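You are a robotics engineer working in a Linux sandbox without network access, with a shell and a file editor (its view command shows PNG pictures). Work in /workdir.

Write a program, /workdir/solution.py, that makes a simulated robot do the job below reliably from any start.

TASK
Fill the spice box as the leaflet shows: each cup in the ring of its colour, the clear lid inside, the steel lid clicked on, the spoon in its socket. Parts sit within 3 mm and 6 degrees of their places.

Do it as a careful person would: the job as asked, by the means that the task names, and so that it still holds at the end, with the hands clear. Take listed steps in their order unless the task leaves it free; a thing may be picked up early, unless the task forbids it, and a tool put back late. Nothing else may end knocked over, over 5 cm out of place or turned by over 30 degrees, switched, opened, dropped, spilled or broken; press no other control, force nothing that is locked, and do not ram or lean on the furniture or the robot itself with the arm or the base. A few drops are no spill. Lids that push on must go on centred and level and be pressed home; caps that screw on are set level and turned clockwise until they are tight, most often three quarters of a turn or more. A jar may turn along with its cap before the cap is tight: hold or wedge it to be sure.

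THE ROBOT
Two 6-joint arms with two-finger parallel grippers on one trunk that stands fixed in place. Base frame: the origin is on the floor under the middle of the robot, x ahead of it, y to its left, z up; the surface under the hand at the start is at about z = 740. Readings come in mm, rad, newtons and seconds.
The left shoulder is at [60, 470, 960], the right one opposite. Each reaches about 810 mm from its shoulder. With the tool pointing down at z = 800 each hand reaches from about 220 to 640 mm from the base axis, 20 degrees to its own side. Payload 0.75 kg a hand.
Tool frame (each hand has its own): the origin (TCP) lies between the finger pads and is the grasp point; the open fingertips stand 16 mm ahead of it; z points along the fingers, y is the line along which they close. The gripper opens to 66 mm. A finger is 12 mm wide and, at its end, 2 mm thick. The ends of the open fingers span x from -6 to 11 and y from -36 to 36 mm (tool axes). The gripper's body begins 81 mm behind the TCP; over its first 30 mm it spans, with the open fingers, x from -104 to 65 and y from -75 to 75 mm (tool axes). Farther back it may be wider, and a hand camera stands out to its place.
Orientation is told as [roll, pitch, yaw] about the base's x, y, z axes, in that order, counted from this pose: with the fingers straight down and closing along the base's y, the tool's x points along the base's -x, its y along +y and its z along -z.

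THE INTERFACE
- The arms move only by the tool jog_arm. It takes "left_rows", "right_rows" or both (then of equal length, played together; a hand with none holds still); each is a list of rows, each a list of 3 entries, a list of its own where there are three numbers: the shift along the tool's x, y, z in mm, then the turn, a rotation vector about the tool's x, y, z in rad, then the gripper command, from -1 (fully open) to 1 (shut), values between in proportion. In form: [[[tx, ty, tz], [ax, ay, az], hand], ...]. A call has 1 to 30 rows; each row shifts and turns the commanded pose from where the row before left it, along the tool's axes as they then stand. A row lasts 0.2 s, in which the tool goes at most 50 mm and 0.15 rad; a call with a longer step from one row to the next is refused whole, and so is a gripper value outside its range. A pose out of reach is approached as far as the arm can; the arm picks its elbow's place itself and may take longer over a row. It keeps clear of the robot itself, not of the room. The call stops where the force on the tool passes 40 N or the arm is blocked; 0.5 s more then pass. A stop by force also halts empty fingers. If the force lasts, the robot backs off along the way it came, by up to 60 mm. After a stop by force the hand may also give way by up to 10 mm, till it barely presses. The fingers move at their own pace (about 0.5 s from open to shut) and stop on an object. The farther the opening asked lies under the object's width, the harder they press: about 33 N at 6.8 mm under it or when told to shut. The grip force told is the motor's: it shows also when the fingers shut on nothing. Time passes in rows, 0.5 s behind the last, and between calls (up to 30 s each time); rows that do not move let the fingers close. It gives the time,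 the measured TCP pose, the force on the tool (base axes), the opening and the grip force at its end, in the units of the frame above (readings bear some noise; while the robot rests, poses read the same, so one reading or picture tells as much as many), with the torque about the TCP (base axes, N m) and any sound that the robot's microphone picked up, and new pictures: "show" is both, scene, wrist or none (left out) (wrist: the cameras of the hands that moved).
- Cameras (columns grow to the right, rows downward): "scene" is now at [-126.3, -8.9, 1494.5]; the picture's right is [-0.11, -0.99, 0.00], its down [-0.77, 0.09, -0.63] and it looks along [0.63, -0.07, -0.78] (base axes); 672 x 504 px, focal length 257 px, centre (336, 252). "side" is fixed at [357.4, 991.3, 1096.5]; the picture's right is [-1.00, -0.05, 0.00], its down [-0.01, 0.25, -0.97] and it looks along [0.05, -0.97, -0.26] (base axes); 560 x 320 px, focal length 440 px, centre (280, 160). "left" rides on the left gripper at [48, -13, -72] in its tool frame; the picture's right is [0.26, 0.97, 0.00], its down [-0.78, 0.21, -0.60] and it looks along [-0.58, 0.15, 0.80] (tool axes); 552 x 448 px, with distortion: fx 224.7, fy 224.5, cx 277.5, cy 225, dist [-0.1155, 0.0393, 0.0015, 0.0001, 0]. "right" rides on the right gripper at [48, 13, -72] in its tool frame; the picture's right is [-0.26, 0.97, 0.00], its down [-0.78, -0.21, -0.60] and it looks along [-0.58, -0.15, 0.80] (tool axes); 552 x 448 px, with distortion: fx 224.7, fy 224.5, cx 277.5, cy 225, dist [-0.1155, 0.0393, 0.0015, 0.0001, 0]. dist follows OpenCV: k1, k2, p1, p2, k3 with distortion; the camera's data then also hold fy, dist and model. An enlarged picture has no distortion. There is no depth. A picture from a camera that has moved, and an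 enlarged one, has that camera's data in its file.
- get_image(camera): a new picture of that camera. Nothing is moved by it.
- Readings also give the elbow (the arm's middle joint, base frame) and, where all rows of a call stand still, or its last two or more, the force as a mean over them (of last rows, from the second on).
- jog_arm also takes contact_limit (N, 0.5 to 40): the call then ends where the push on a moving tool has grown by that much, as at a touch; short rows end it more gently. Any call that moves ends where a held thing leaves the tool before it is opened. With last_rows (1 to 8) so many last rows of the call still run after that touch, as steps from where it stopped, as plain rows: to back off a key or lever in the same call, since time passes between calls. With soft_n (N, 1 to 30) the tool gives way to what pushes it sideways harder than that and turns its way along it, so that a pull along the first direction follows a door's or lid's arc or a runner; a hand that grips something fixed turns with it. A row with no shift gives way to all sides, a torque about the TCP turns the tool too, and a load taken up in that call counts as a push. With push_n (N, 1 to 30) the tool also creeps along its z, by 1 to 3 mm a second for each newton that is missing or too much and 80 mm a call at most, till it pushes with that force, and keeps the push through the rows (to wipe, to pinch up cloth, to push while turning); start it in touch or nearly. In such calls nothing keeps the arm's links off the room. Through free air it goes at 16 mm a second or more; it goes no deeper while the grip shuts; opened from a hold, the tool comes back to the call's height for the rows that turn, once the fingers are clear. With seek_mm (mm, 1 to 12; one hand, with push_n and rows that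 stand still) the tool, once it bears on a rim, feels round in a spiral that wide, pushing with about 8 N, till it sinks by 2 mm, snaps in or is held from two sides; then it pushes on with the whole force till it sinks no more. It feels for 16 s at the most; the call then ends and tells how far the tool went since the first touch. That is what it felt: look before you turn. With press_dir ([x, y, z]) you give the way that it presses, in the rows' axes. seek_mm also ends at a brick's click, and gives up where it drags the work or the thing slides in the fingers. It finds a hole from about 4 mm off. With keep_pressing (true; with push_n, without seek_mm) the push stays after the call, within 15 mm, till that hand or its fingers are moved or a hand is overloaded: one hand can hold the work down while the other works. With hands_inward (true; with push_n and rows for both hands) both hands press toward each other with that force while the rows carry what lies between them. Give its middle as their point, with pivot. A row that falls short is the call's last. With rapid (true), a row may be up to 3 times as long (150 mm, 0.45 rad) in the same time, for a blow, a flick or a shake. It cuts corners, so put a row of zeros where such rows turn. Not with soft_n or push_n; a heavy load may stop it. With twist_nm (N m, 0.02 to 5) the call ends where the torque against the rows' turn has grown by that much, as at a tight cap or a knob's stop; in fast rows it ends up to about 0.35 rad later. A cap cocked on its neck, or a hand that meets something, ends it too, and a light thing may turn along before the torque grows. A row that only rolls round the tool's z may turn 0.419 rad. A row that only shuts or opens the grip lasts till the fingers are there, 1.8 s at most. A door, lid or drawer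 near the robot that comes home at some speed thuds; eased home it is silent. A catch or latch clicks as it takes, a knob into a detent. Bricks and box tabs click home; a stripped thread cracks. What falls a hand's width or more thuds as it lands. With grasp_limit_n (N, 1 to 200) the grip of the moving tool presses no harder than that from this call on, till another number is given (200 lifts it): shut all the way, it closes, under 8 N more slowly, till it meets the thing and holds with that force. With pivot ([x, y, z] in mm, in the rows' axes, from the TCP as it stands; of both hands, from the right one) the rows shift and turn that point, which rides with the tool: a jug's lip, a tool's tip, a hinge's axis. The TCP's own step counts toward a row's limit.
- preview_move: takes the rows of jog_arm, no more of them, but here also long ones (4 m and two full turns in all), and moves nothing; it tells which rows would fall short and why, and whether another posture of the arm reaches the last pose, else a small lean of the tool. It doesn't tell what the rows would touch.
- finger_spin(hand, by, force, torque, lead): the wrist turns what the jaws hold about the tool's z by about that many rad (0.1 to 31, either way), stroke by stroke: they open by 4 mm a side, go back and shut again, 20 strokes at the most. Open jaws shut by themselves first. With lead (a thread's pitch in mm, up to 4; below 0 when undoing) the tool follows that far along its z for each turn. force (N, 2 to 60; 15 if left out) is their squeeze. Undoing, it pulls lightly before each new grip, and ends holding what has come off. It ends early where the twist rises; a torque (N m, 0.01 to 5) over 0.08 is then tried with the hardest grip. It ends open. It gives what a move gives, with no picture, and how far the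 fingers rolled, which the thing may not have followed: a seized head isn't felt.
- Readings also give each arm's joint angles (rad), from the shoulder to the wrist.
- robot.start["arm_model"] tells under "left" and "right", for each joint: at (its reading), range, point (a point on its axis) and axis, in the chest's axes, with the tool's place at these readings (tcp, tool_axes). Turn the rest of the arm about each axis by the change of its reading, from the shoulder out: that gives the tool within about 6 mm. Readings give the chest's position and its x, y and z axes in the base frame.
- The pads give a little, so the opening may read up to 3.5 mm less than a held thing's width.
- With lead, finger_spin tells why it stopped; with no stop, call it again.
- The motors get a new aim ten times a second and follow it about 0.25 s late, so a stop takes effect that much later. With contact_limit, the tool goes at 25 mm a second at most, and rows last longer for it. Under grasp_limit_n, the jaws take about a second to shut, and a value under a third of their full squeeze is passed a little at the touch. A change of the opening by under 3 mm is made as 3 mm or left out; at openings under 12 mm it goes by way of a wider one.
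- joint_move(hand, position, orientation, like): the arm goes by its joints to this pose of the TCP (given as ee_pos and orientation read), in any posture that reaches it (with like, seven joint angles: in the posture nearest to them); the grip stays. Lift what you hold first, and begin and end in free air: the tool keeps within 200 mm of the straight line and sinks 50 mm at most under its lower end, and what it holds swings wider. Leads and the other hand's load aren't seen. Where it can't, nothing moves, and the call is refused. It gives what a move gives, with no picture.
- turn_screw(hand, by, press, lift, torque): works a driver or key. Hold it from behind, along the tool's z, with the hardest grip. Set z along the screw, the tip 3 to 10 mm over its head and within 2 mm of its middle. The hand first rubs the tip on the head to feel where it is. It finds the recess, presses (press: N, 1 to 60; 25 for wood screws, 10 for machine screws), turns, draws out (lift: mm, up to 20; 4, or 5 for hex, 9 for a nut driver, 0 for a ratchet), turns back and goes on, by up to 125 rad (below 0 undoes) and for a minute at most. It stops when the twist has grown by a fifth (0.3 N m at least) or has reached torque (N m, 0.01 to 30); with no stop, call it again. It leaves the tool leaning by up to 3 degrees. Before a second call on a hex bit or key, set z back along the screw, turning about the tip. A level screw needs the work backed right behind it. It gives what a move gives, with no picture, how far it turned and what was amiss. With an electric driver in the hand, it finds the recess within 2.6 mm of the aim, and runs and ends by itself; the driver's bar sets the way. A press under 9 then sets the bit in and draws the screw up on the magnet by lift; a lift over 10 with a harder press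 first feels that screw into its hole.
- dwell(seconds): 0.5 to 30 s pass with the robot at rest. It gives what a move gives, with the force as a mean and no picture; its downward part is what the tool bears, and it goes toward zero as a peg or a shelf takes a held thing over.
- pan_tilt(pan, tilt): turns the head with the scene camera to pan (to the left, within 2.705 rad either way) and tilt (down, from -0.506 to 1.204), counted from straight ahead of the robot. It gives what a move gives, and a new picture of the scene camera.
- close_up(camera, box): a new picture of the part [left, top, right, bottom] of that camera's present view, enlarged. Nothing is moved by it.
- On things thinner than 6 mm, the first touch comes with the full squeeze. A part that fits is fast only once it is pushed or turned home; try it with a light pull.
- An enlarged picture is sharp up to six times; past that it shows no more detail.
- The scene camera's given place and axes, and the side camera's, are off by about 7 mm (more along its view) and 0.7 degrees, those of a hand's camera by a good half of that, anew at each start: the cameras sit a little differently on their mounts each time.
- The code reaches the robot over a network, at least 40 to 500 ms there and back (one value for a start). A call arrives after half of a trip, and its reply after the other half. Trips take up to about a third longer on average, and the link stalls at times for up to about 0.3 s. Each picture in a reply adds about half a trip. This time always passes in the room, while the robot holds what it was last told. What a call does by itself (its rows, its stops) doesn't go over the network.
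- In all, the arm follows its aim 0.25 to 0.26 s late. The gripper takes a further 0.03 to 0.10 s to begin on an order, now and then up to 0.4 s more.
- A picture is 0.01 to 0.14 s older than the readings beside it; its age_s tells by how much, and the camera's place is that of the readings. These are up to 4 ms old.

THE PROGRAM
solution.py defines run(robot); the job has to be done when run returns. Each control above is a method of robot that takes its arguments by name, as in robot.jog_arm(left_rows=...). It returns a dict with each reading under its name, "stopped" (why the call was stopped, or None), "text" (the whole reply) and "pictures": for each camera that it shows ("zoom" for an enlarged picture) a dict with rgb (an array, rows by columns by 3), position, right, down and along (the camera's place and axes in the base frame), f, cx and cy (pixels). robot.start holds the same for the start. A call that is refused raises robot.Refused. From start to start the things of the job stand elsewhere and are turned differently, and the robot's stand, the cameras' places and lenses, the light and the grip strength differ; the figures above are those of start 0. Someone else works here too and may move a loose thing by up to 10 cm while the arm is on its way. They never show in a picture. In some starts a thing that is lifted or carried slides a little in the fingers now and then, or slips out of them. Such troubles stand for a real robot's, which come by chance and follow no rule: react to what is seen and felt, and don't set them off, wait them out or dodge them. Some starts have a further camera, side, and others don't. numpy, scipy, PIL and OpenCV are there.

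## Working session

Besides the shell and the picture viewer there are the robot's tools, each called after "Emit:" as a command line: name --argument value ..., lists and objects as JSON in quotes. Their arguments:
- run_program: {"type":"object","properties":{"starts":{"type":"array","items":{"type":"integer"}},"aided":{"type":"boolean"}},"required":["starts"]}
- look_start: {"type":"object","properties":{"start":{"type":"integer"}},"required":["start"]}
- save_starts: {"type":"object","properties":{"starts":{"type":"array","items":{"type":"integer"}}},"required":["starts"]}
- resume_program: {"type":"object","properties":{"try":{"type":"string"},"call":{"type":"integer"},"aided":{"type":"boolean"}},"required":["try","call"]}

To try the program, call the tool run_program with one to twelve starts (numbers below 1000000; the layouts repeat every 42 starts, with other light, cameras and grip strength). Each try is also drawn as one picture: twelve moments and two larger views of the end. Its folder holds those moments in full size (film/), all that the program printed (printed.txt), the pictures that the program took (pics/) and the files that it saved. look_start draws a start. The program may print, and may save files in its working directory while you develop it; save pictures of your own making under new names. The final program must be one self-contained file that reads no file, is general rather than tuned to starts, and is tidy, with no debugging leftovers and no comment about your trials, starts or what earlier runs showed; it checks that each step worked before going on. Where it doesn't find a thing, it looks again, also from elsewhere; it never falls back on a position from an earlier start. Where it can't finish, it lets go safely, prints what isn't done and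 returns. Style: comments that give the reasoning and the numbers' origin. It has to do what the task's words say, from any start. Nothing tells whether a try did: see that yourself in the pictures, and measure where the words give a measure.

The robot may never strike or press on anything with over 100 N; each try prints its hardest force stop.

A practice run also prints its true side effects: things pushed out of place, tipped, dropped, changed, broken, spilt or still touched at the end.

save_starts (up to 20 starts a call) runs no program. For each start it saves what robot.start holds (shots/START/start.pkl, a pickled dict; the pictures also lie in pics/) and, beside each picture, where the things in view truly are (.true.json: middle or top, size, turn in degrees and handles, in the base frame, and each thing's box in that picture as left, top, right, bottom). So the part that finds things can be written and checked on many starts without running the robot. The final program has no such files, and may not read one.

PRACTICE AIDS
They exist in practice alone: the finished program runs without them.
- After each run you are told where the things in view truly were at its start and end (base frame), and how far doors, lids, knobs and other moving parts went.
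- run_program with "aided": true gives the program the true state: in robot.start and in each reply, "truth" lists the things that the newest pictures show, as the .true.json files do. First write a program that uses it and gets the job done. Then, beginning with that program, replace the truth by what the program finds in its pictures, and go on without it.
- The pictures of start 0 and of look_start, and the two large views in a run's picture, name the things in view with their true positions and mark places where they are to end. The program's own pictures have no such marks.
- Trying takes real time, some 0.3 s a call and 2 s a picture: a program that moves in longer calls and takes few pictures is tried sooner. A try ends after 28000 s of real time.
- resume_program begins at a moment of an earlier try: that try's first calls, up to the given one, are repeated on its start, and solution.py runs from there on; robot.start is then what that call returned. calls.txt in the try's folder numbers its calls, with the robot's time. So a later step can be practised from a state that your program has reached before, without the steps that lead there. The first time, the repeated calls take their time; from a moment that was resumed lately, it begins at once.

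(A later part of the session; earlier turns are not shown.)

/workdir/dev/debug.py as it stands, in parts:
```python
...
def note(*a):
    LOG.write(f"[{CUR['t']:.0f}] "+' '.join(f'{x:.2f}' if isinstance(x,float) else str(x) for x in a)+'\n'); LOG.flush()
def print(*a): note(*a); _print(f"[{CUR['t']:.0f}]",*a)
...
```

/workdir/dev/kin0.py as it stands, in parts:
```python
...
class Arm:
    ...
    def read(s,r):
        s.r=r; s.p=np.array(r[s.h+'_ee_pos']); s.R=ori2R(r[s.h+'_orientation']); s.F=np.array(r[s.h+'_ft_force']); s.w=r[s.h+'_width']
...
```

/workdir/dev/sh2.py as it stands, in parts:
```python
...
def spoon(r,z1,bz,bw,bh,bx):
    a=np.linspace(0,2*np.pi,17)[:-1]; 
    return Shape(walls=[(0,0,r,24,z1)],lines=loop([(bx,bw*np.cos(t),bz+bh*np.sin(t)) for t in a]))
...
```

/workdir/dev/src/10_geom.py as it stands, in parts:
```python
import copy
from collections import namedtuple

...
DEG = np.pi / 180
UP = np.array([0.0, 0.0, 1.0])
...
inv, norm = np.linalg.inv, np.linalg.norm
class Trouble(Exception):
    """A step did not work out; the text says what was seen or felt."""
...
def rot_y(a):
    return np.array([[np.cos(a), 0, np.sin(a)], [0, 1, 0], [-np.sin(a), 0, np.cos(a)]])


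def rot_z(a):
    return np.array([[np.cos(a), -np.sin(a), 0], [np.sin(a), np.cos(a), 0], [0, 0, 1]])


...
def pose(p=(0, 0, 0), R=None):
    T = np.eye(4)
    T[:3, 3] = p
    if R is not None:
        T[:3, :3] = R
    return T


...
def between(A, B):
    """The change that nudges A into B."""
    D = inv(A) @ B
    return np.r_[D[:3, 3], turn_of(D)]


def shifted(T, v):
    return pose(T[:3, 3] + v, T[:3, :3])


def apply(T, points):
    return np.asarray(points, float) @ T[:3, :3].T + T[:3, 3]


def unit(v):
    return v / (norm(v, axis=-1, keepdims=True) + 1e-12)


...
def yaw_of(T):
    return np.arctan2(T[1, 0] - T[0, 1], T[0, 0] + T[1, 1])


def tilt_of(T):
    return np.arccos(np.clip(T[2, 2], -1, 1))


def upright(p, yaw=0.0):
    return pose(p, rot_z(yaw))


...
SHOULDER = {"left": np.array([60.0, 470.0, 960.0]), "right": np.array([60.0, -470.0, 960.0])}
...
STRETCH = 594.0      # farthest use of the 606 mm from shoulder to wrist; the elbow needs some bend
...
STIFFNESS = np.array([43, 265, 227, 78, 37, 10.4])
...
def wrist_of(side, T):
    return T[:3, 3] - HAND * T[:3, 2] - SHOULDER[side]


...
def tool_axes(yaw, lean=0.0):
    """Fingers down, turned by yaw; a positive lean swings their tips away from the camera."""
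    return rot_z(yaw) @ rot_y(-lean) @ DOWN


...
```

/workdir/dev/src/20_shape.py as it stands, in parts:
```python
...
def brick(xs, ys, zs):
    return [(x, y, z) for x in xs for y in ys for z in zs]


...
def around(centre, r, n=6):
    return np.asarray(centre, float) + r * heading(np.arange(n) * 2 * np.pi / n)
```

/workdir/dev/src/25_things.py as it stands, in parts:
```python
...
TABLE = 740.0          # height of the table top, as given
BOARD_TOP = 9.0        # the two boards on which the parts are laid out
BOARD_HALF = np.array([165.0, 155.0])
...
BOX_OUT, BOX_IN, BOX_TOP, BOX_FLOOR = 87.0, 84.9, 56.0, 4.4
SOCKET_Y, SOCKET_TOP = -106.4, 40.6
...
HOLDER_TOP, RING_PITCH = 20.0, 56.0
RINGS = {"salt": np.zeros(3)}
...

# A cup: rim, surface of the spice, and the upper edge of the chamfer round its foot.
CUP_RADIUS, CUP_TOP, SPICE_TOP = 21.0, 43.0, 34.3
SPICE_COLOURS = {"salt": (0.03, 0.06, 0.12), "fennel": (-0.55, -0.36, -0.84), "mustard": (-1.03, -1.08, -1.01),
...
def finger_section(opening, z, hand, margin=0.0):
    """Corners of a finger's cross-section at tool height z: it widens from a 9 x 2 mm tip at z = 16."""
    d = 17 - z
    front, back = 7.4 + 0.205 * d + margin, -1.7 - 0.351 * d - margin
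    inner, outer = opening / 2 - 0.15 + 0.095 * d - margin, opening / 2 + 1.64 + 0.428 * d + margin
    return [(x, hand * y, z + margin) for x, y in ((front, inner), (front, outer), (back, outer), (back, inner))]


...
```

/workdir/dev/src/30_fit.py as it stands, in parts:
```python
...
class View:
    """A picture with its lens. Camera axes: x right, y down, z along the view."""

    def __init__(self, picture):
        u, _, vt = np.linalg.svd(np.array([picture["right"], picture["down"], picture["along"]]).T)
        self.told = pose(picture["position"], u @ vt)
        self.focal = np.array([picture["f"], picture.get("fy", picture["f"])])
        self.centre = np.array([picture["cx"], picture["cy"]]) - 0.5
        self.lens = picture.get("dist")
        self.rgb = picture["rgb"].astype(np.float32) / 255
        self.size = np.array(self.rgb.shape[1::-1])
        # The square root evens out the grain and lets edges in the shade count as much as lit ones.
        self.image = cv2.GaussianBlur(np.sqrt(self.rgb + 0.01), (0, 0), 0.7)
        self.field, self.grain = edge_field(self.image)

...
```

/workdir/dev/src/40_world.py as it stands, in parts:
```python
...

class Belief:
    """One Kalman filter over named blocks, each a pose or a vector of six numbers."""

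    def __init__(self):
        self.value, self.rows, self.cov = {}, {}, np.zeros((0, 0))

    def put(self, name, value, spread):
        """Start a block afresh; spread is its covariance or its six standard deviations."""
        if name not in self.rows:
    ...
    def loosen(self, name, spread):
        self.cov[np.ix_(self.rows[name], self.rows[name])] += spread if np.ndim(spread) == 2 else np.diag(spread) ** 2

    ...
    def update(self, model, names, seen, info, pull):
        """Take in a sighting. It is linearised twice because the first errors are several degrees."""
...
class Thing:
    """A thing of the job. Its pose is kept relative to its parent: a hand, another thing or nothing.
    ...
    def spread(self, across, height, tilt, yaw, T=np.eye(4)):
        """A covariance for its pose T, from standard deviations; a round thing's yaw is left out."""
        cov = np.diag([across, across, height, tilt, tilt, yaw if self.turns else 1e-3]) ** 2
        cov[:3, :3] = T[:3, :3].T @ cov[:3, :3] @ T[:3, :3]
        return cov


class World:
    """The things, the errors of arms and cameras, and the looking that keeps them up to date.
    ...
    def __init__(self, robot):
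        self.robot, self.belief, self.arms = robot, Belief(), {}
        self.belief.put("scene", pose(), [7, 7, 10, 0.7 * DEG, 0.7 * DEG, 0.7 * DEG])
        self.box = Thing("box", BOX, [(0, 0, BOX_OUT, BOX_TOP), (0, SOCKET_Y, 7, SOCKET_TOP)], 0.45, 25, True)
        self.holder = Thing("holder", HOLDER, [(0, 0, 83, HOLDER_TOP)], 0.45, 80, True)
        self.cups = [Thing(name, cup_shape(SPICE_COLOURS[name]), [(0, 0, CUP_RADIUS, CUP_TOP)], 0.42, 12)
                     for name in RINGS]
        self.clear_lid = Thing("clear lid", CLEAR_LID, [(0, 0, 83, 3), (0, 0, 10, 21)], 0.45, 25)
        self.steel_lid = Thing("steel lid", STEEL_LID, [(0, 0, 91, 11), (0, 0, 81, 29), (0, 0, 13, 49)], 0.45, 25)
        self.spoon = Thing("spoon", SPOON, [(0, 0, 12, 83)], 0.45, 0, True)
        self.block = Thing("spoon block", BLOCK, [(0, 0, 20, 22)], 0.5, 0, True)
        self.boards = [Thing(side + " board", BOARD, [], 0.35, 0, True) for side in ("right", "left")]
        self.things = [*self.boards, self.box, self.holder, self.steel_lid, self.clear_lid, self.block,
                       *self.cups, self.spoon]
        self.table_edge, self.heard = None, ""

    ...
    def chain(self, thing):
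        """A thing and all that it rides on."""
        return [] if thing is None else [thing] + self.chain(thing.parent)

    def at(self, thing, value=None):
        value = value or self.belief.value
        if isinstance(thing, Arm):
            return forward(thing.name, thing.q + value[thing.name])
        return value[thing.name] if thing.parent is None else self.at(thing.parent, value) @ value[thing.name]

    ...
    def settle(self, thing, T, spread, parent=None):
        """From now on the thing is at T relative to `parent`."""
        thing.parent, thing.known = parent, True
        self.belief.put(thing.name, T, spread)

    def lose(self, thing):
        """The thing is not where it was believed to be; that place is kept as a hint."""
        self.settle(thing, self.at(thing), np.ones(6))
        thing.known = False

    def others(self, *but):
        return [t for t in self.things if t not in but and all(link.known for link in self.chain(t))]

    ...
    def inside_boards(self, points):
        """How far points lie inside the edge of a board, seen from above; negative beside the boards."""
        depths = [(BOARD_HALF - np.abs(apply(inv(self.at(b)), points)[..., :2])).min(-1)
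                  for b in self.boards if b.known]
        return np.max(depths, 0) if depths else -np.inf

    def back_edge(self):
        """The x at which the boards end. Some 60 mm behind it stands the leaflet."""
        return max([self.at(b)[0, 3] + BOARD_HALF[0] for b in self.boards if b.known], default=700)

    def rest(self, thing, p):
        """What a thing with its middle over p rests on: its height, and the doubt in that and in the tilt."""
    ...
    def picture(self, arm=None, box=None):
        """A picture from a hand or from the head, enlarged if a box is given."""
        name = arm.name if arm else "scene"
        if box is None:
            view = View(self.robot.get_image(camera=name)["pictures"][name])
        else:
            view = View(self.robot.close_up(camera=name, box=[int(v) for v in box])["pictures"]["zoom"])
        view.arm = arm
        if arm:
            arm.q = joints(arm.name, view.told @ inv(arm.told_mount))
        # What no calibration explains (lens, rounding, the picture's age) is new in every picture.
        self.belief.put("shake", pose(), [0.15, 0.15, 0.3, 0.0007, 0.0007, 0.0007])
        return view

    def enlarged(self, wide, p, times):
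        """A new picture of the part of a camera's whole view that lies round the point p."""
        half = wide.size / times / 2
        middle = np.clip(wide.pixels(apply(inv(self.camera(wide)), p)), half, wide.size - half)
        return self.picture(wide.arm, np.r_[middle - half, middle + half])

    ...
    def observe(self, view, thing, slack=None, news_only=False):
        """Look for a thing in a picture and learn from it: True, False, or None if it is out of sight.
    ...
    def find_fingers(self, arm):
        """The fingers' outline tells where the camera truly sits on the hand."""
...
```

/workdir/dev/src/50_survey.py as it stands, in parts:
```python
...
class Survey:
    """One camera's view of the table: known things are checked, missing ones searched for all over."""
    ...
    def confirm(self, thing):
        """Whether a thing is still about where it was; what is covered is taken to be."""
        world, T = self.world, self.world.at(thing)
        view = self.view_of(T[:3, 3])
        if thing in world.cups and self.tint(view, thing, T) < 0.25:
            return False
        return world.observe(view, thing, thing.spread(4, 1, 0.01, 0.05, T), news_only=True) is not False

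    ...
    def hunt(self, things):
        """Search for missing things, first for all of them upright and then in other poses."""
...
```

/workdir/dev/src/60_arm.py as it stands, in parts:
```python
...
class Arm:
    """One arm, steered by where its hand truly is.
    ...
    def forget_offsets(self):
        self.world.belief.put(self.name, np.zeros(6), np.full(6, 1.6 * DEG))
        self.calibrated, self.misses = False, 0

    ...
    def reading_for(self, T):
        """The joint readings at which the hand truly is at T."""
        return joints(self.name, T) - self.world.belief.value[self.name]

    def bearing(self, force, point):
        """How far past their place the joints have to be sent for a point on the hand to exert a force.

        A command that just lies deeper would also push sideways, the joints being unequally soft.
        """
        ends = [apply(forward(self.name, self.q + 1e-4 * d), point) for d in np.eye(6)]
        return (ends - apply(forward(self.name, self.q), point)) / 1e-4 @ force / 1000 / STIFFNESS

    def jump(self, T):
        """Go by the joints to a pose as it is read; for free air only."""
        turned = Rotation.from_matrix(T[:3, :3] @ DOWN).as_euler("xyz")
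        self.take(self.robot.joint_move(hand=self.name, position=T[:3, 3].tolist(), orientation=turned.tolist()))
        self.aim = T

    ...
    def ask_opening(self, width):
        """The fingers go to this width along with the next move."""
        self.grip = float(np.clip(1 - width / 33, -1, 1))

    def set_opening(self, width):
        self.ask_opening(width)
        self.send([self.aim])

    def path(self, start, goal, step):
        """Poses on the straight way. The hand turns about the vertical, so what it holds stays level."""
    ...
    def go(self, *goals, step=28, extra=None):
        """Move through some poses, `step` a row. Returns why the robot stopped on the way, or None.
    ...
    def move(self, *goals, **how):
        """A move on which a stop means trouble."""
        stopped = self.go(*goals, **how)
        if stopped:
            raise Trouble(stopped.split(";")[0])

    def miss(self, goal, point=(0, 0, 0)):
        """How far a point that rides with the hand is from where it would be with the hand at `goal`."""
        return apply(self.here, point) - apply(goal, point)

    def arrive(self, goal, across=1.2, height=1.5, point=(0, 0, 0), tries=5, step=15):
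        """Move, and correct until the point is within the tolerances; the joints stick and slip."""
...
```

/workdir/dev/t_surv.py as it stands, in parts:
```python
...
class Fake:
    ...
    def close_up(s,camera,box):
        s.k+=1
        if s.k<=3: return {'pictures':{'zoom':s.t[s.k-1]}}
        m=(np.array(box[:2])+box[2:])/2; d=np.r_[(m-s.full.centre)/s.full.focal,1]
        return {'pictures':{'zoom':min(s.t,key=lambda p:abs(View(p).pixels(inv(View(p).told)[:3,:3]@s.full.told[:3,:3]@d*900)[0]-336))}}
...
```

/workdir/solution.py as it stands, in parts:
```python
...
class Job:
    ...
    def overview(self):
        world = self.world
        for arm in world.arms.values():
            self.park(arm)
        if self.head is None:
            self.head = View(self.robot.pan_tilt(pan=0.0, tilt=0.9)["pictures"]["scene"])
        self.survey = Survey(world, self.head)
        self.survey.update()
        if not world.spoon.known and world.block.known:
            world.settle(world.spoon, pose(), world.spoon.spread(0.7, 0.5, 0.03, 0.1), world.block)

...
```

View /workdir/dev/m.png

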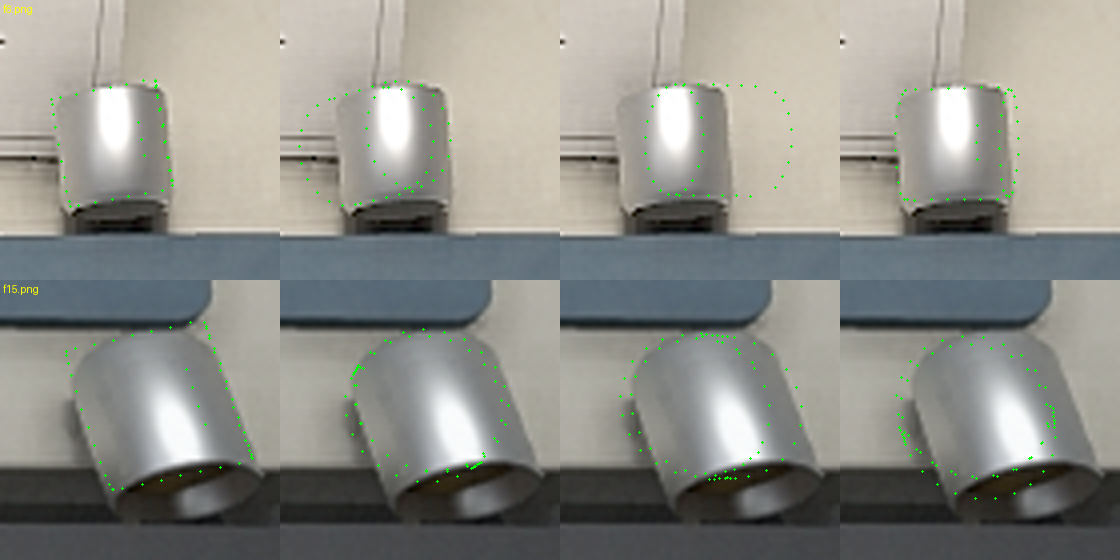

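```bash
cd /workdir/dev; cat > src/70_plan.py <<'E'


# ---------------------------------------------------------------------------------- planning

# The fingers toe in, so they bear near their tips; this is the middle of that patch in the tool's axes.
PINCH = np.array([2.5, 0.0, 11.0])
YAWS = np.arange(0, 360, 15) * DEG
# Leaning the hand is what lets it reach past 590 mm; beyond some 45 degrees its body meets the table.
LEANS = np.array([0, 10, 18, 25, 31, 37, 44, -10, -20, -30, -37, -44]) * DEG


def pinching(point, yaw, lean, deeper=0.0):
    R = tool_axes(yaw, lean)
    return pose(point - R @ (PINCH - deeper * UP), R)


def above(T, height):
    """Back from a grasp: upward, but square to the line along which the fingers close."""
    return shifted(T, height * unit(UP - T[2, 1] * T[:3, 1]))


def hand_points(opening):
    """Points on the fingers, and on the rest of the hand: knuckles, rail, camera and bracket."""
    tips = [p for hand in (-1, 1) for z in (16, 10, 4, -4, -12, -22, -32) for p in finger_section(opening, z, hand)]
    out = opening / 2 + 28
    body = (brick((-25, 3, 31), (-out, -opening / 2, opening / 2, out), (-42,))
            + brick((-25, 0, 25), np.linspace(-75, 75, 9), (-81,))
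            + brick((45, 62), np.linspace(-32, 32, 5), (-62,)) + brick((72,), np.linspace(-32, 32, 5), (-80,))
            + brick((-106, -80, -55), np.linspace(-30, 30, 4), (-98,)))
    return np.array(tips), np.array(body)


# How a kind of thing is taken: poses of the hand in its axes, what the shut fingers read, how wide they
# open for it, and how far above the grasp the hand has to be for the fingertips to clear it.
Handling = namedtuple("Handling", "grasps width opening clear")
# Which hand takes a thing how, with the fingers how wide, and the poses at which it may leave it.
Plan = namedtuple("Plan", "price arm grasp opening goals")


def round_grasps(height):
    return [pinching(height * UP, yaw, lean) for yaw in YAWS for lean in LEANS]


# A cup is held 11 mm under its rim, so that the fingertips stay above the holder's plate. One that
# has fallen over has its -x side up, and can also be taken from there.
CUP_HOLD = Handling(round_grasps(32) + [pinching(26 * UP, flip, lean * DEG * np.cos(flip), 4)
                                        for flip in (0, np.pi) for lean in range(52, 125, 8)], 40.5, 56, 26)
# The holder is held by the web between its middle ring and an outer one, the tips well under the plate.
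HOLDER_HOLD = Handling([pinching(centre / 2 + 10.5 * UP, np.arctan2(centre[1], centre[0]) + flip, lean)
                        for centre in list(RINGS.values())[1:] for flip in (-np.pi / 2, np.pi / 2) for lean in LEANS],
                       12.6, 30, 22)
CLEAR_LID_HOLD = Handling(round_grasps(12.5), 18.9, 40, 22)
STEEL_LID_HOLD = Handling(round_grasps(41), 24.9, 46, 22)
# The spoon is held across the faces of its bowl, which fixes the way that the bowl looks.
SPOON_HOLD = Handling([pinching(70 * UP, flip, lean) for flip in (-np.pi / 2, np.pi / 2) for lean in LEANS],
                      4.5, 26, 26)
# Among the cups there is room for the fingers to open by 3.5 mm a side.
LOOSE = 7.0


class Planner:
    """Chooses hand, grasp and way by reach, joint limits and clearance."""

    def __init__(self, world):
        self.world = world
        self.hold = {cup: CUP_HOLD for cup in world.cups}
        self.hold.update({world.holder: HOLDER_HOLD, world.clear_lid: CLEAR_LID_HOLD,
                          world.steel_lid: STEEL_LID_HOLD, world.spoon: SPOON_HOLD})

    def solids(self, things, poses=None):
        """Upright tubes (x, y, radius, top, bore) that cover some things; only the box has a bore."""
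        rows = [np.zeros(5)]
        for thing, T in zip(things, poses or map(self.world.at, things)):
            lean = np.sin(tilt_of(T))
            for x, y, r, height in thing.solids:
                middle = apply(T, (x, y, height / 2))
                top = middle[2] + abs(T[2, 2]) * height / 2 + r * lean
                rows.append([middle[0], middle[1], r + lean * min(height / 2, 9), top, BOX_IN if r == BOX_OUT else -r])
        return np.array(rows)

    def clearance(self, points, solids):
        x, y, r, top, bore = solids.T
        away = np.hypot(points[:, :1] - x, points[:, 1:2] - y)
        beside, over = np.maximum(away - r, bore - away), points[:, 2:] - top
        return np.where((beside > 0) & (over > 0), np.hypot(beside, over), np.maximum(beside, over)).min()

    def reach_cost(self, arm, T):
        """The price of working at T and 45 mm above it; infinite if the arm cannot."""
        stretch = max(norm(wrist_of(arm.name, shifted(T, z * UP))) for z in (0, 45))
        if stretch > STRETCH - 2:
            return np.inf
        q = arm.reading_for(T)
        # Limits from the arm model, less a margin; the wrist must not be straight either.
        if q[1] > 1.18 or q[2] > 2.85 or abs(q[3]) > 1.4 or not 0.4 < q[4] < 2.1 or abs(q[5]) > 2.85:
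            return np.inf
        return (max(stretch - 520, 0) / 30) ** 2 + (q[5] / 2) ** 2 + (np.arccos(-T[2, 2]) / (18 * DEG)) ** 2

    def judge(self, arm, thing, opening, skip=()):
        """A function that prices the hand's pose T with the thing at a given place."""
        tips, body = hand_points(opening)
        solids, prices = self.solids(self.world.others(thing, *skip)), {}
        leaflet = self.world.back_edge() + 55

        def price(T, place):
            key = np.round(T * 20).astype(int).tobytes()
            if key not in prices:
                prices[key] = self.reach_cost(arm, T)
                if prices[key] < np.inf:
                    fine, coarse = apply(T, tips), apply(T, body)
                    own = self.solids([thing], [place])
                    room = min(self.clearance(fine, solids), self.clearance(coarse, np.r_[solids, own]) - 5,
                               coarse[:, 2].min() - TABLE - 18, fine[:, 2].min() - TABLE + 3,
                               leaflet - max(fine[:, 0].max(), coarse[:, 0].max()))
                    prices[key] += 25 / room if room > 1 else np.inf
            return prices[key]

        return price

    def placing(self, arm, thing, grasps, goals):
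        """For each grasp, the price and the pose of the goal that suits it best."""
        price = self.judge(arm, thing, self.hold[thing].width + LOOSE)
        # A cup that is let go on the edge of its foot has to rock upright by itself, which costs extra.
        extra = [4.0 * (0.2 < tilt_of(goal) < 1) for goal in goals]
        return [min(((price(goal @ G, goal) + more, goal) for goal, more in zip(goals, extra)), key=lambda o: o[0])
                for G in grasps]

    def carry(self, thing, start, goals, arm=None):
        """The best Plan for bringing a thing from `start` to one of the goals, or None.

        With an arm given, that hand is over the thing already and should not swing round for a small gain.
        """
        hold = self.hold[thing]
        for opening in (hold.opening, hold.width + LOOSE):
            plans = []
            for hand in [arm] if arm else self.world.arms.values():
                price = self.judge(hand, thing, opening)
                taking = [(cost, G) for G in hold.grasps if (cost := price(start @ G, start)) < np.inf]
                for (cost, G), (more, _) in zip(taking, self.placing(hand, thing, [G for _, G in taking], goals)):
                    swing = 1.5 * norm(between(hand.here, start @ G)[3:]) if arm else 0
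                    if more < np.inf:
                        plans.append(Plan(cost + more + swing, hand, G, opening, goals))
            if plans:
                return min(plans, key=lambda plan: plan.price)
        return None

    def free_spots(self, thing, keep_clear=()):
        """Level places for a thing, 40 mm apart; first those that have room round them and are near it."""
        world, r = self.world, thing.radius
        solids = self.solids(world.others(thing))
        solids[:, 3:] = [9999, -999]
        right, left = (world.at(board)[1, 3] for board in world.boards)
        spots = []
        for x in np.arange(world.table_edge + r + 30, world.back_edge() - r, 15):
            for y in np.arange(right - BOARD_HALF[1], left + BOARD_HALF[1], 15):
                p = np.array([x, y, TABLE])
                depth = world.inside_boards(p)
                room = min([self.clearance(p[None], solids)] + [norm(p[:2] - c[:2]) - far for c, far in keep_clear]) - r
                if room > 12 and (depth > max(thing.base, min(r, 40)) + 8 or depth < -r - 12):
                    p[2] += BOARD_TOP * (depth > 0)
                    spots.append((400 / min(room, 60) + norm(p - world.at(thing)[:3, 3]) / 60, p))
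        apart = []
        for _, p in sorted(spots, key=lambda spot: spot[0]):
            if all(norm(p - other) > 40 for other in apart):
                apart.append(p)
        return apart

    def standing(self, thing, p):
        """The poses in which a thing may be let go so as to stand at p, in groups that come to the same."""
        if thing.turns:
            return [[upright(p, yaw)] for yaw in YAWS[::2]]
        poses = [upright(p, yaw) for yaw in YAWS]
        if thing in self.world.cups and tilt_of(self.world.at(thing)) > 30 * DEG:
            # A cup tips over only past 40 degrees, so from 20 it rocks upright. That spares the hand some lean.
            edge = np.array([CUP_FOOT, 0, 0])
            poses += [T @ pose(edge, rot_y(20 * DEG)) @ pose(-edge) for T in poses]
        return [poses]

    def lying(self, thing, p):
        return [[pose(p + thing.radius * UP, rot_z(yaw) @ rot_y(np.pi / 2)) @ pose(-thing.middle)] for yaw in YAWS[::2]]

    def by_way_of(self, thing, goals, keep_clear=()):
        """A Plan to set a thing down at a free spot from which it can go on to its goals, or None.

        A fallen cup that cannot be stood up from where it is gets laid down in a better direction first.
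        """
        start, spots = self.world.at(thing), self.free_spots(thing, keep_clear)[:30]
        for ways in [self.standing] + [self.lying] * (thing in self.world.cups):
            best = None
            for rank, p in enumerate(spots):
                if best and rank > best.price / 3:
                    break
                for there in ways(thing, p):
                    first = self.carry(thing, start, there)
                    onward = goals if ways == self.standing else self.standing(thing, p)[0]
                    second = first and self.carry(thing, there[0], onward)
                    if second and (best is None or first.price + second.price + rank < best.price):
                        best = first._replace(price=first.price + second.price + rank)
            if best:
                return best
        return None

    def way(self, arm, goal):
        """Poses up, across and down to a goal, no higher than it takes to clear all that stands there."""
        start, points = arm.here, np.vstack(hand_points(arm.opening))
        if norm((goal - start)[:2, 3]) < 15 and norm(between(start, goal)[3:]) < 0.15:
            return [goal]
        if arm.held:
            outline = [around(z * UP, arm.held.radius, 16) for z in (0, arm.held.solids[0][3])]
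            points = np.vstack([points, apply(self.world.belief.value[arm.held.name], np.vstack(outline))])
        solids = self.solids(self.world.others(arm.held))
        for z in max(start[2, 3], goal[2, 3]) + np.arange(0, 200, 10):
            a, b = (shifted(T, (z - T[2, 3]) * UP) for T in (start, goal))
            swept = np.vstack([apply(T, points) for T in arm.path(a, b, 15)])
            # A cup or the box may have been moved into the way unseen, so stay above those everywhere.
            if swept[:, 2].min() > TABLE + BOX_TOP + 10 and self.clearance(swept, solids) > 11:
                break
        return [a, b, goal]

    # Sliding the box.

    def beyond_reach(self, p):
        """How much too far out a place is for the box.

        Within these distances of the shoulders a lean of 25 degrees takes the right hand to the farthest
        ring and the left hand to the middle.
        """
        return max(norm((p - SHOULDER["right"])[:2]) - 605, norm((p - SHOULDER["left"])[:2]) - 640, 0)

    def workplace(self):
        """The nearest place for the box that both arms reach, on the bare table between the boards."""
        world, here = self.world, self.world.at(self.world.box)
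        outline = np.r_[around((0, 0, 0), BOX_OUT + 8, 24), around(SOCKET_Y * here[:3, 1], 18, 8)]
        places = [np.array([x, y, TABLE]) for x in world.table_edge + BOX_OUT + np.arange(10, 250, 5)
                  for y in np.arange(-100, 150, 4)]
        places = [p for p in places if world.inside_boards(p + outline).max() < 0]
        return min(places, key=lambda p: 10 * self.beyond_reach(p) + norm(p - here[:3, 3]), default=here[:3, 3])

    def shove(self, target):
        """How to slide the box to a target: the arm, and the poses at which its fingers begin and end.

        Two open fingers side by side keep the round box between them. They draw it by the inside of its
        wall, as deep as what is in it allows, or push it by the outside.
        """
        world, box, here = self.world, self.world.box, self.world.at(self.world.box)
        shift = (target - here[:3, 3]) * [1, 1, 0]
        way, tips = unit(shift), hand_points(SHOVE_OPENING)[0]
        load = [thing for thing in world.others() if box in world.chain(thing)]
        solids, options = self.solids(load), []
        for arm in world.arms.values():
            price = self.judge(arm, box, SHOVE_OPENING, skip=load)
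            for back, depth in ((0, 13), (0, 3), (150, 25)):
                for flip in (0, np.pi):
                    for lean in LEANS:
                        T = pinching(here[:3, 3] - back * way + (BOX_TOP - depth) * UP,
                                     np.arctan2(way[1], way[0]) + flip, lean)
                        free = next(s for s in range(300) if self.clearance(apply(T, tips) + s * way, solids) < 0 or s > 250)
                        first, last = shifted(T, (free - 14) * way), shifted(T, free * way + shift)
                        if 20 < free < 150:
                            cost = price(first, here) + self.reach_cost(arm, last) + 10 / depth + 2 * (not arm.calibrated)
                            options.append((cost, arm, first, last))
        cost, *best = min(options, key=lambda o: o[0], default=[np.inf])
        if cost == np.inf:
            raise Trouble("no hand can get at the box to slide it")
        return best
E
python3 - <<'E'
p='/workdir/dev/src/70_plan.py'; s=open(p).read()
s=s.replace("LOOSE = 7.0\n","LOOSE = 7.0\nSHOVE_OPENING = 50.0\n")
open(p,'w').write(s)
p='/workdir/dev/src/25_things.py'; s=open(p).read()
s=s.replace("""# A cup: rim, surface of the spice, and the upper edge of the chamfer round its foot.
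CUP_RADIUS, CUP_TOP, SPICE_TOP = 21.0, 43.0, 34.3""","""# A cup: rim, surface of the spice, and the upper edge of the chamfer round its foot.
CUP_RADIUS, CUP_FOOT, CUP_TOP, SPICE_TOP = 21.0, 17.5, 43.0, 34.3""")
open(p,'w').write(s)
p='/workdir/dev/src/40_world.py'; s=open(p).read()
a='''        self.box = Thing("box"'''
s=s.replace(a,'''        self.belief.put("shake", pose(), SHAKE)\n'''+a,1)
a='''        # What no calibration explains (lens, rounding, the picture's age) is new in every picture.
        self.belief.put("shake", pose(), [0.15, 0.15, 0.3, 0.0007, 0.0007, 0.0007])
'''
assert a in s
s=s.replace(a,'''        self.belief.put("shake", pose(), SHAKE)
''')
a='''class Belief:'''
s=s.replace(a,'''# What no calibration explains (lens, rounding, the picture's age) is new in every picture.
SHAKE = [0.15, 0.15, 0.3, 0.0007, 0.0007, 0.0007]


'''+a,1)
open(p,'w').write(s)
E
cat > src/80_job.py <<'E'


# ----------------------------------------------------------------------------------- the job

# A part's place: the thing that takes it and the pose there; the height above that at which the part
# meets what guides it, and the one at which it clears all round it.
Seat = namedtuple("Seat", "parent pose mouth over")
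# Where to try next if a part comes down on an edge. The parts have 0.6 to 1.9 mm of play all round.
HOPS = [np.zeros(3), *around((0, 0, 0), 1.8), *around((0, 0, 0), 3.4) @ rot_z(30 * DEG)]
# The middle half of a hand's picture, where the fingers and what they hold are.
CLOSE = (138, 70, 414, 294)
TOUCH = np.zeros(6)


class Job:
    def __init__(self, robot):
        self.robot = robot
        self.world = world = World(robot)
        world.arms = {side: Arm(world, side) for side in ("right", "left")}
        self.plan = Planner(world)
        # In the leaflet's order.
        self.seats = {world.holder: Seat(world.box, pose(BOX_FLOOR * UP), 44, 64)}
        self.seats.update((cup, Seat(world.holder, pose(RINGS[cup.name]), HOLDER_TOP, 64)) for cup in world.cups)
        self.seats[world.clear_lid] = Seat(world.box, pose((BOX_FLOOR + CUP_TOP) * UP), 9, 26)
        self.seats[world.steel_lid] = Seat(world.box, pose(48 * UP), 9, 26)
        self.seats[world.spoon] = Seat(world.box, pose((0, SOCKET_Y, 10)), 31, 62)
        self.head = self.box_home = None
        self.slides = 0

    # Looking.

    def park(self, arm):
        """Out to the side and up, where the hand hides nothing from the head."""
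        out = 1 if arm.name == "left" else -1
        goal = pose((330, 520 * out, 980), tool_axes(0.2 * out))
        if self.head is None:
            arm.jump(goal)
        elif norm((arm.here - goal)[:3, 3]) > 60:
            arm.move(*self.plan.way(arm, goal), step=40)

    def overview(self):
        """Check with the head that the loose things are where they were, and search for the others."""
        world = self.world
        for arm in world.arms.values():
            self.park(arm)
        if self.head is None:
            self.head = View(self.robot.pan_tilt(pan=0.0, tilt=0.9)["pictures"]["scene"])
        survey = Survey(world, self.head)
        for thing in world.others():
            if thing.parent is None and not survey.confirm(thing):
                world.lose(thing)
        untouched = world.spoon.name not in world.belief.value
        survey.hunt([thing for thing in world.things if thing is not world.spoon])
        if untouched and world.block.known:
            world.settle(world.spoon, pose(), world.spoon.spread(0.7, 0.5, 0.03, 0.1), world.block)
        if self.box_home is None and world.box.known:
            self.box_home = world.at(world.box)[:3, 3].copy()

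    def look(self, arm, thing, slack, close=False):
        """Look at a thing with a hand's camera; Trouble if it is not about where it should be."""
        view = self.world.picture(arm, CLOSE if close else None)
        if not self.world.observe(view, thing, slack):
            arm.misses += 1
            raise Trouble(f"the {arm.name} hand does not see the {thing.name} where it should be")
        return view

    def calibrate(self, arm):
        """Learn an arm's errors by looking at the large things on its side from three postures."""
        if arm.misses > 2:
            arm.forget_offsets()
        if arm.calibrated:
            return
        world, found = self.world, 0
        board, out = world.boards[arm.name == "left"], 1 if arm.name == "left" else -1
        if not board.known:
            raise Trouble(f"the {board.name} is nowhere to be seen")
        arm.set_opening(66)
        world.find_fingers(arm)
        marks = [t for t in world.others() if t in (world.steel_lid, world.box, world.holder, board, world.clear_lid)]
        for x, y, z, yaw, lean in ((-50, -30, 950, -0.3, 0), (0, -130, 930, -0.9, 0.35), (-40, 0, 910, 0.6, -0.2)):
            goal = pose(world.at(board)[:3, 3] * [1, 1, 0] + (x, out * y, z), tool_axes(out * yaw, lean))
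            arm.move(*self.plan.way(arm, goal))
            view = world.picture(arm)
            # The nearest thing with clear edges comes first, while the errors are still large.
            marks.sort(key=lambda t: norm((world.at(t) - goal)[:2, 3]) + 200 * (t in (board, world.clear_lid)))
            found += sum(bool(world.observe(view, thing)) for thing in marks)
        if found < 4:
            arm.forget_offsets()
            raise Trouble(f"the {arm.name} hand does not recognise the things under it")
        arm.calibrated = True

    # Taking and putting.

    def pick(self, thing, plan):
        """Take a thing, looking at it from two heights on the way down. Returns the arm that has it."""
        world, hold, arm = self.world, self.plan.hold[thing], plan.arm
        self.calibrate(arm)
        arm.ask_opening(hold.opening)
        arm.move(*self.plan.way(arm, above(world.at(thing) @ plan.grasp, hold.clear + 30)))
        _, doubt, tilt = world.rest(thing, world.at(thing)[:3, 3])
        slack = thing.spread(6, doubt, max(tilt, 0.005), 0.08, world.at(thing))
        self.look(arm, thing, slack)
        plan = self.plan.carry(thing, world.at(thing), plan.goals, arm)
        if plan is None:
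            raise Trouble(f"seen from near by, the {thing.name} cannot be taken as planned")
        arm.move(*self.plan.way(arm, above(world.at(thing) @ plan.grasp, hold.clear)))
        self.look(arm, thing, slack, close=thing.radius < 30)
        goal = world.at(thing) @ plan.grasp
        arm.ask_opening(plan.opening)
        arm.arrive(above(goal, hold.clear), 2, 6)
        arm.arrive(goal, 1.5, 2)
        if norm(arm.miss(goal)) > 5:
            raise Trouble(f"the fingers do not get down to the {thing.name}")
        # 6.8 mm under a thing's width gives the full squeeze.
        arm.set_opening(hold.width - 9)
        if abs(arm.opening - hold.width) > 3:
            raise Trouble(f"the fingers shut to {arm.opening:.0f} mm on the {thing.name}")
        grip = inv(arm.here) @ world.at(thing)
        grip[1, 3] = inv(plan.grasp)[1, 3]      # shutting centres the thing between the fingers
        world.settle(thing, grip, thing.spread(1.5, 1.5, 0.03, 0.04), arm)
        arm.held = thing
        arm.move(shifted(arm.here, 30 * UP), step=12)
        self.check_grip(arm)
        arm.misses = 0
        return arm

    def holds(self, arm):
        return arm.held is not None and arm.opening > self.plan.hold[arm.held].width - 3.5

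    def check_grip(self, arm):
        """See how the thing sits in the fingers now, for it may have slid."""
        thing = arm.held
        if not self.holds(arm):
            raise Trouble(f"the {thing.name} has slipped out of the fingers")
        self.world.belief.loosen(thing.name, thing.spread(0.3, 0.3, 0.004, 0.004))
        self.look(arm, thing, thing.spread(3, 4, 0.1, 0.05), close=thing.radius < 30)

    def grip_of(self, arm):
        return self.world.belief.value[arm.held.name]

    def best_goal(self, arm, goals):
        price, place = self.plan.placing(arm, arm.held, [inv(self.grip_of(arm))], goals)[0]
        if price == np.inf:
            raise Trouble(f"as the {arm.held.name} sits in the fingers, it cannot be put down there")
        return place

    def release(self, arm, place, spread, parent=None):
        """Open a little, so as to touch nothing near by, and go straight up."""
        thing, hold = arm.held, self.plan.hold[arm.held]
        arm.set_opening(hold.width + LOOSE)
        arm.held = None
        self.world.settle(thing, place, spread, parent)
        arm.move(shifted(arm.here, (hold.clear + 20) * UP), step=12)

    def set_down(self, arm, goals):
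        """Leave what the hand holds at a free spot."""
        thing, place = arm.held, self.best_goal(arm, goals)
        arm.move(*self.plan.way(arm, shifted(place @ inv(self.grip_of(arm)), 25 * UP)))
        with contextlib.suppress(Trouble):      # it has to be put down even if it cannot be made out
            self.check_grip(arm)
        if not self.holds(arm):
            raise Trouble(f"the {thing.name} has slipped out of the fingers")
        hand = place @ inv(self.grip_of(arm))
        arm.arrive(shifted(hand, 6 * UP), 3, 3)
        arm.move(shifted(hand, -2 * UP), step=4, extra=TOUCH)
        self.release(arm, goals[0] if tilt_of(place) < 1 and not thing.turns else place, thing.spread(3, 0.5, 0.002, 0.05))

    def goals(self, thing):
        """The poses at which a part counts as in its place; a round one may be turned any way."""
        seat = self.seats[thing]
        base = self.world.at(seat.parent) if self.world.box in self.world.chain(seat.parent) else self.goals(seat.parent)[0]
        return [base @ seat.pose @ upright((0, 0, 0), yaw) for yaw in ([0] if thing.turns else YAWS)]

    def check_seat(self, arm, parent):
        """Look at what is to take the held part; where the part hides it from the hand, the head looks."""
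        world, slack = self.world, parent.spread(4, 0.3, 0.003, 0.04)
        seen = world.observe(world.picture(arm), parent, slack)
        if not seen:
            seen = world.observe(world.enlarged(self.head, world.at(parent)[:3, 3], 5), world.box, slack, True)
        if seen is False:
            raise Trouble(f"the {parent.name} is not where it was")

    def insert(self, arm):
        """Bring the held part into its place, steering by pictures of both."""
        world, thing = self.world, arm.held
        seat = self.seats[thing]
        there = inv(world.at(seat.parent)) @ self.best_goal(arm, self.goals(thing))

        def hand(height, aside=0):
            return shifted(world.at(seat.parent) @ there @ inv(self.grip_of(arm)), height * UP + aside)

        for hops in (HOPS[:1], HOPS[:7], HOPS):
            arm.move(*self.plan.way(arm, hand(seat.over)))
            self.check_grip(arm)
            self.check_seat(arm, seat.parent)
            foot = self.grip_of(arm)[:3, 3]
            arm.arrive(hand(seat.over - 3), 2, 4, foot)
            for aside in hops:
                world.heard = ""
                arm.arrive(hand(seat.mouth + 4, aside), 0.8, 2.5, foot)
                note("mouth", aside, arm.miss(hand(seat.mouth, aside), foot))
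                # Aiming 3 mm too low makes sure of the touch; the soft joints then press with some 3 N.
                arm.move(hand(-3, aside), step=5, extra=TOUCH)
                note("down", arm.miss(hand(0), foot), arm.reply[arm.name + "_ft_force"])
                if self.press(arm, foot) if thing is world.steel_lid else arm.miss(hand(0), foot)[2] < 2.5:
                    self.release(arm, there, thing.spread(0.7, 0.5, 0.005, 0.02), seat.parent)
                    return self.check_seated(arm, thing)
        raise Trouble(f"the {thing.name} does not go down into its place")

    def press(self, arm, foot):
        """Press the steel lid straight down, harder and harder, and tell whether it was heard to snap on."""
        home = shifted(arm.here, -2 * UP)
        for newtons in range(8, 51, 6):      # the robot itself stops at 40 N
            if "snap" in self.world.heard or arm.go(home, extra=arm.bearing(-newtons * UP, foot)):
                break
            note("press", newtons, arm.miss(home, foot), arm.reply[arm.name + "_ft_force"])
        arm.go(arm.here, extra=TOUCH)
        return "snap" in self.world.heard

    def check_seated(self, arm, thing):
        """Look at a part that has been let go; if it is not in its place, it counts as loose again."""
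        world, seat = self.world, self.seats[thing]
        if thing is world.steel_lid:
            return
        seen = world.observe(world.picture(arm), thing, thing.spread(4, 6, 0.1, 0.1))
        off = between(seat.pose @ upright((0, 0, 0), 0 if thing.turns else yaw_of(world.belief.value[thing.name])),
                      world.belief.value[thing.name])
        note("seated", thing.name, seen, off[:3], off[3:] / DEG)
        if seen is False or norm(off[:3]) > 3 or norm(off[3:]) > 5 * DEG:
            world.lose(thing)
            raise Trouble(f"the {thing.name} does not sit in its place")

    # Moving the box.

    def slide_box(self, target):
        world, box = self.world, self.world.box
        self.slides += 1
        arm, first, _ = self.plan.shove(target)
        self.calibrate(arm)
        arm.ask_opening(SHOVE_OPENING)
        arm.move(*self.plan.way(arm, shifted(first, 70 * UP)))
        self.look(arm, box, box.spread(6, 0.5, 0.003, 0.05))
        _, first, last = self.plan.shove(target, arm)
        arm.move(*self.plan.way(arm, shifted(first, 45 * UP)))
        arm.arrive(shifted(first, 40 * UP), 3, 6)
        arm.arrive(first, 3, 2)
        if norm(arm.miss(first)) > 7:
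            raise Trouble("the fingers do not get down beside the wall of the box")
        # The waist gives 8 mm to a newton, so what the hand falls short by is added as it goes.
        shift, extra = (last - first)[:3, 3], np.zeros(6)
        for s in [*np.linspace(0, 1, int(norm(shift) / 30) + 2)[1:], 1]:
            goal = shifted(first, s * shift)
            stopped = arm.go(goal, step=8, extra=extra)
            note("slid", arm.miss(goal), arm.reply[arm.name + "_ft_force"], extra * STIFFNESS)
            extra += 0.8 * (arm.reading_for(goal) - arm.q)
            if stopped or norm(arm.reply[arm.name + "_ft_force"]) > 25:
                break
        moved = unit(shift) * max(unit(shift) @ (arm.here - first)[:3, 3] - 14, 0)
        world.settle(box, shifted(world.at(box), moved), box.spread(6, 0.5, 0.002, 0.12))
        back = shifted(arm.here, -12 * unit(shift))
        arm.move(back, shifted(back, 70 * UP), step=12)
        self.look(arm, box, box.spread(15, 0.5, 0.002, 0.2))

    def draw_box_near(self, target):
        """Slide the box to where both arms reach into it, after moving aside what stands in its way."""
        world, here = self.world, self.world.at(self.world.box)
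        shift = target - here[:3, 3]
        lane = [(apply(here, (x, y, 0)) + s * shift, r + 5) for s in np.linspace(0, 1, 12) for x, y, r, _ in world.box.solids]
        for thing in self.seats:
            if thing.known and thing.parent is None:
                if min(norm(world.at(thing)[:2, 3] - p[:2]) - r for p, r in lane) < thing.radius:
                    goals = [shifted(goal, shift) for goal in self.goals(thing)]
                    return self.move_aside(thing, goals, [(p, r + 25) for p, r in lane])
        self.slide_box(target)

    # The steps.

    def move_aside(self, thing, goals, keep_clear=()):
        plan = self.plan.by_way_of(thing, goals, keep_clear)
        if plan is None:
            raise Trouble(f"no hand can bring the {thing.name} nearer to its place")
        self.set_down(self.pick(thing, plan), plan.goals)

    def advance(self, thing):
        """One action toward seating a part."""
        world = self.world
        for needed in (world.box, thing):
            if not needed.known:
                raise Trouble(f"the {needed.name} is nowhere to be seen")
        if isinstance(thing.parent, Arm):
            return self.insert(thing.parent)
        too_far, target = self.plan.beyond_reach(world.at(world.box)[:3, 3]), self.plan.workplace()
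        if too_far > self.plan.beyond_reach(target) + 15 and thing is not world.spoon and self.slides < 5:
            return self.draw_box_near(target)
        plan = self.plan.carry(thing, world.at(thing), self.goals(thing))
        if plan is None:
            return self.move_aside(thing, self.goals(thing))
        note("plan", thing.name, plan.price, plan.arm.name, np.arccos(-plan.grasp[2, 2]) / DEG)
        if thing.radius > 80:
            # A wide part hides the box, so the hand looks at that first, from where it is going to be.
            arm = plan.arm
            self.calibrate(arm)
            place = self.plan.placing(arm, thing, [plan.grasp], plan.goals)[0][1]
            arm.ask_opening(66)
            arm.move(*self.plan.way(arm, shifted(place @ plan.grasp, 75 * UP)))
            self.look(arm, world.box, world.box.spread(4, 0.3, 0.003, 0.05))
            plan = plan._replace(goals=self.goals(thing))
        self.insert(self.pick(thing, plan))

    def recover(self):
        """After trouble: lift the hands clear, and put down what they still hold so as to take it afresh."""
        world = self.world
        for arm in world.arms.values():
            if arm.held and not self.holds(arm):
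                world.lose(arm.held)
                arm.held = None
            if arm.held is None and arm.reply[arm.name + "_gripper_force"] > 5:
                arm.set_opening(arm.opening + LOOSE)
            if arm.here[2, 3] < TABLE + 120:
                arm.go(shifted(arm.here, (TABLE + 130 - arm.here[2, 3]) * UP), step=12)
            if arm.held and arm.held is not world.spoon:
                for p in self.plan.free_spots(arm.held):
                    goals = sum(self.plan.standing(arm.held, p), [])
                    if self.plan.placing(arm, arm.held, [inv(self.grip_of(arm))], goals)[0][0] < np.inf:
                        self.set_down(arm, goals)
                        break

    def unseated(self):
        return [thing for thing, seat in self.seats.items() if thing.parent is not seat.parent]

    def do(self):
        world, troubles = self.world, 0
        for _ in range(60):
            try:
                self.overview()
                todo = self.unseated()
                if todo:
                    self.advance(todo[0])
                elif norm(world.at(world.box)[:3, 3] - self.box_home) > 35 and self.slides < 8:
                    self.slide_box(self.box_home + 15 * unit(world.at(world.box)[:3, 3] - self.box_home))
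                else:
                    return
            except (Trouble, self.robot.Refused) as why:
                print(f"Trouble: {why}.")
                troubles += 1
                with contextlib.suppress(Trouble, self.robot.Refused):
                    self.recover()
                if troubles > 5:
                    break


def run(robot):
    Job(robot).do()
E
python3 - <<'E'
p='/workdir/dev/src/70_plan.py'; s=open(p).read()
s=s.replace("def shove(self, target):","def shove(self, target, only=None):").replace("""        for arm in world.arms.values():
            price = self.judge(arm, box""","""        for arm in [only] if only else world.arms.values():
            price = self.judge(arm, box""")
open(p,'w').write(s)
p='/workdir/dev/src/10_geom.py'; s=open(p).read()
s=s.replace("import copy\n","import contextlib\nimport copy\n"); open(p,'w').write(s)
p='/workdir/dev/src/30_fit.py'; s=open(p).read()
s=s.replace("""    def __init__(self, picture):
""","""    def __init__(self, picture, arm=None):
        self.arm = arm      # the arm that carries the camera; None for the head
"""); open(p,'w').write(s)
p='/workdir/dev/src/40_world.py'; s=open(p).read()
a='''            view = View(self.robot.get_image(camera=name)["pictures"][name])
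        else:
            view = View(self.robot.close_up(camera=name, box=[int(v) for v in box])["pictures"]["zoom"])
        view.arm = arm
'''
assert a in s
s=s.replace(a,'''            view = View(self.robot.get_image(camera=name)["pictures"][name], arm)
        else:
            view = View(self.robot.close_up(camera=name, box=[int(v) for v in box])["pictures"]["zoom"], arm)
'''); open(p,'w').write(s)
E
cat build.sh
```

```text
cd /workdir/dev; cat src/*.py > ../solution.py; [ "$1" = clean ] || cat debug.py >> ../solution.py; python3 -m py_compile ../solution.py; rm -rf ../__pycache__
```

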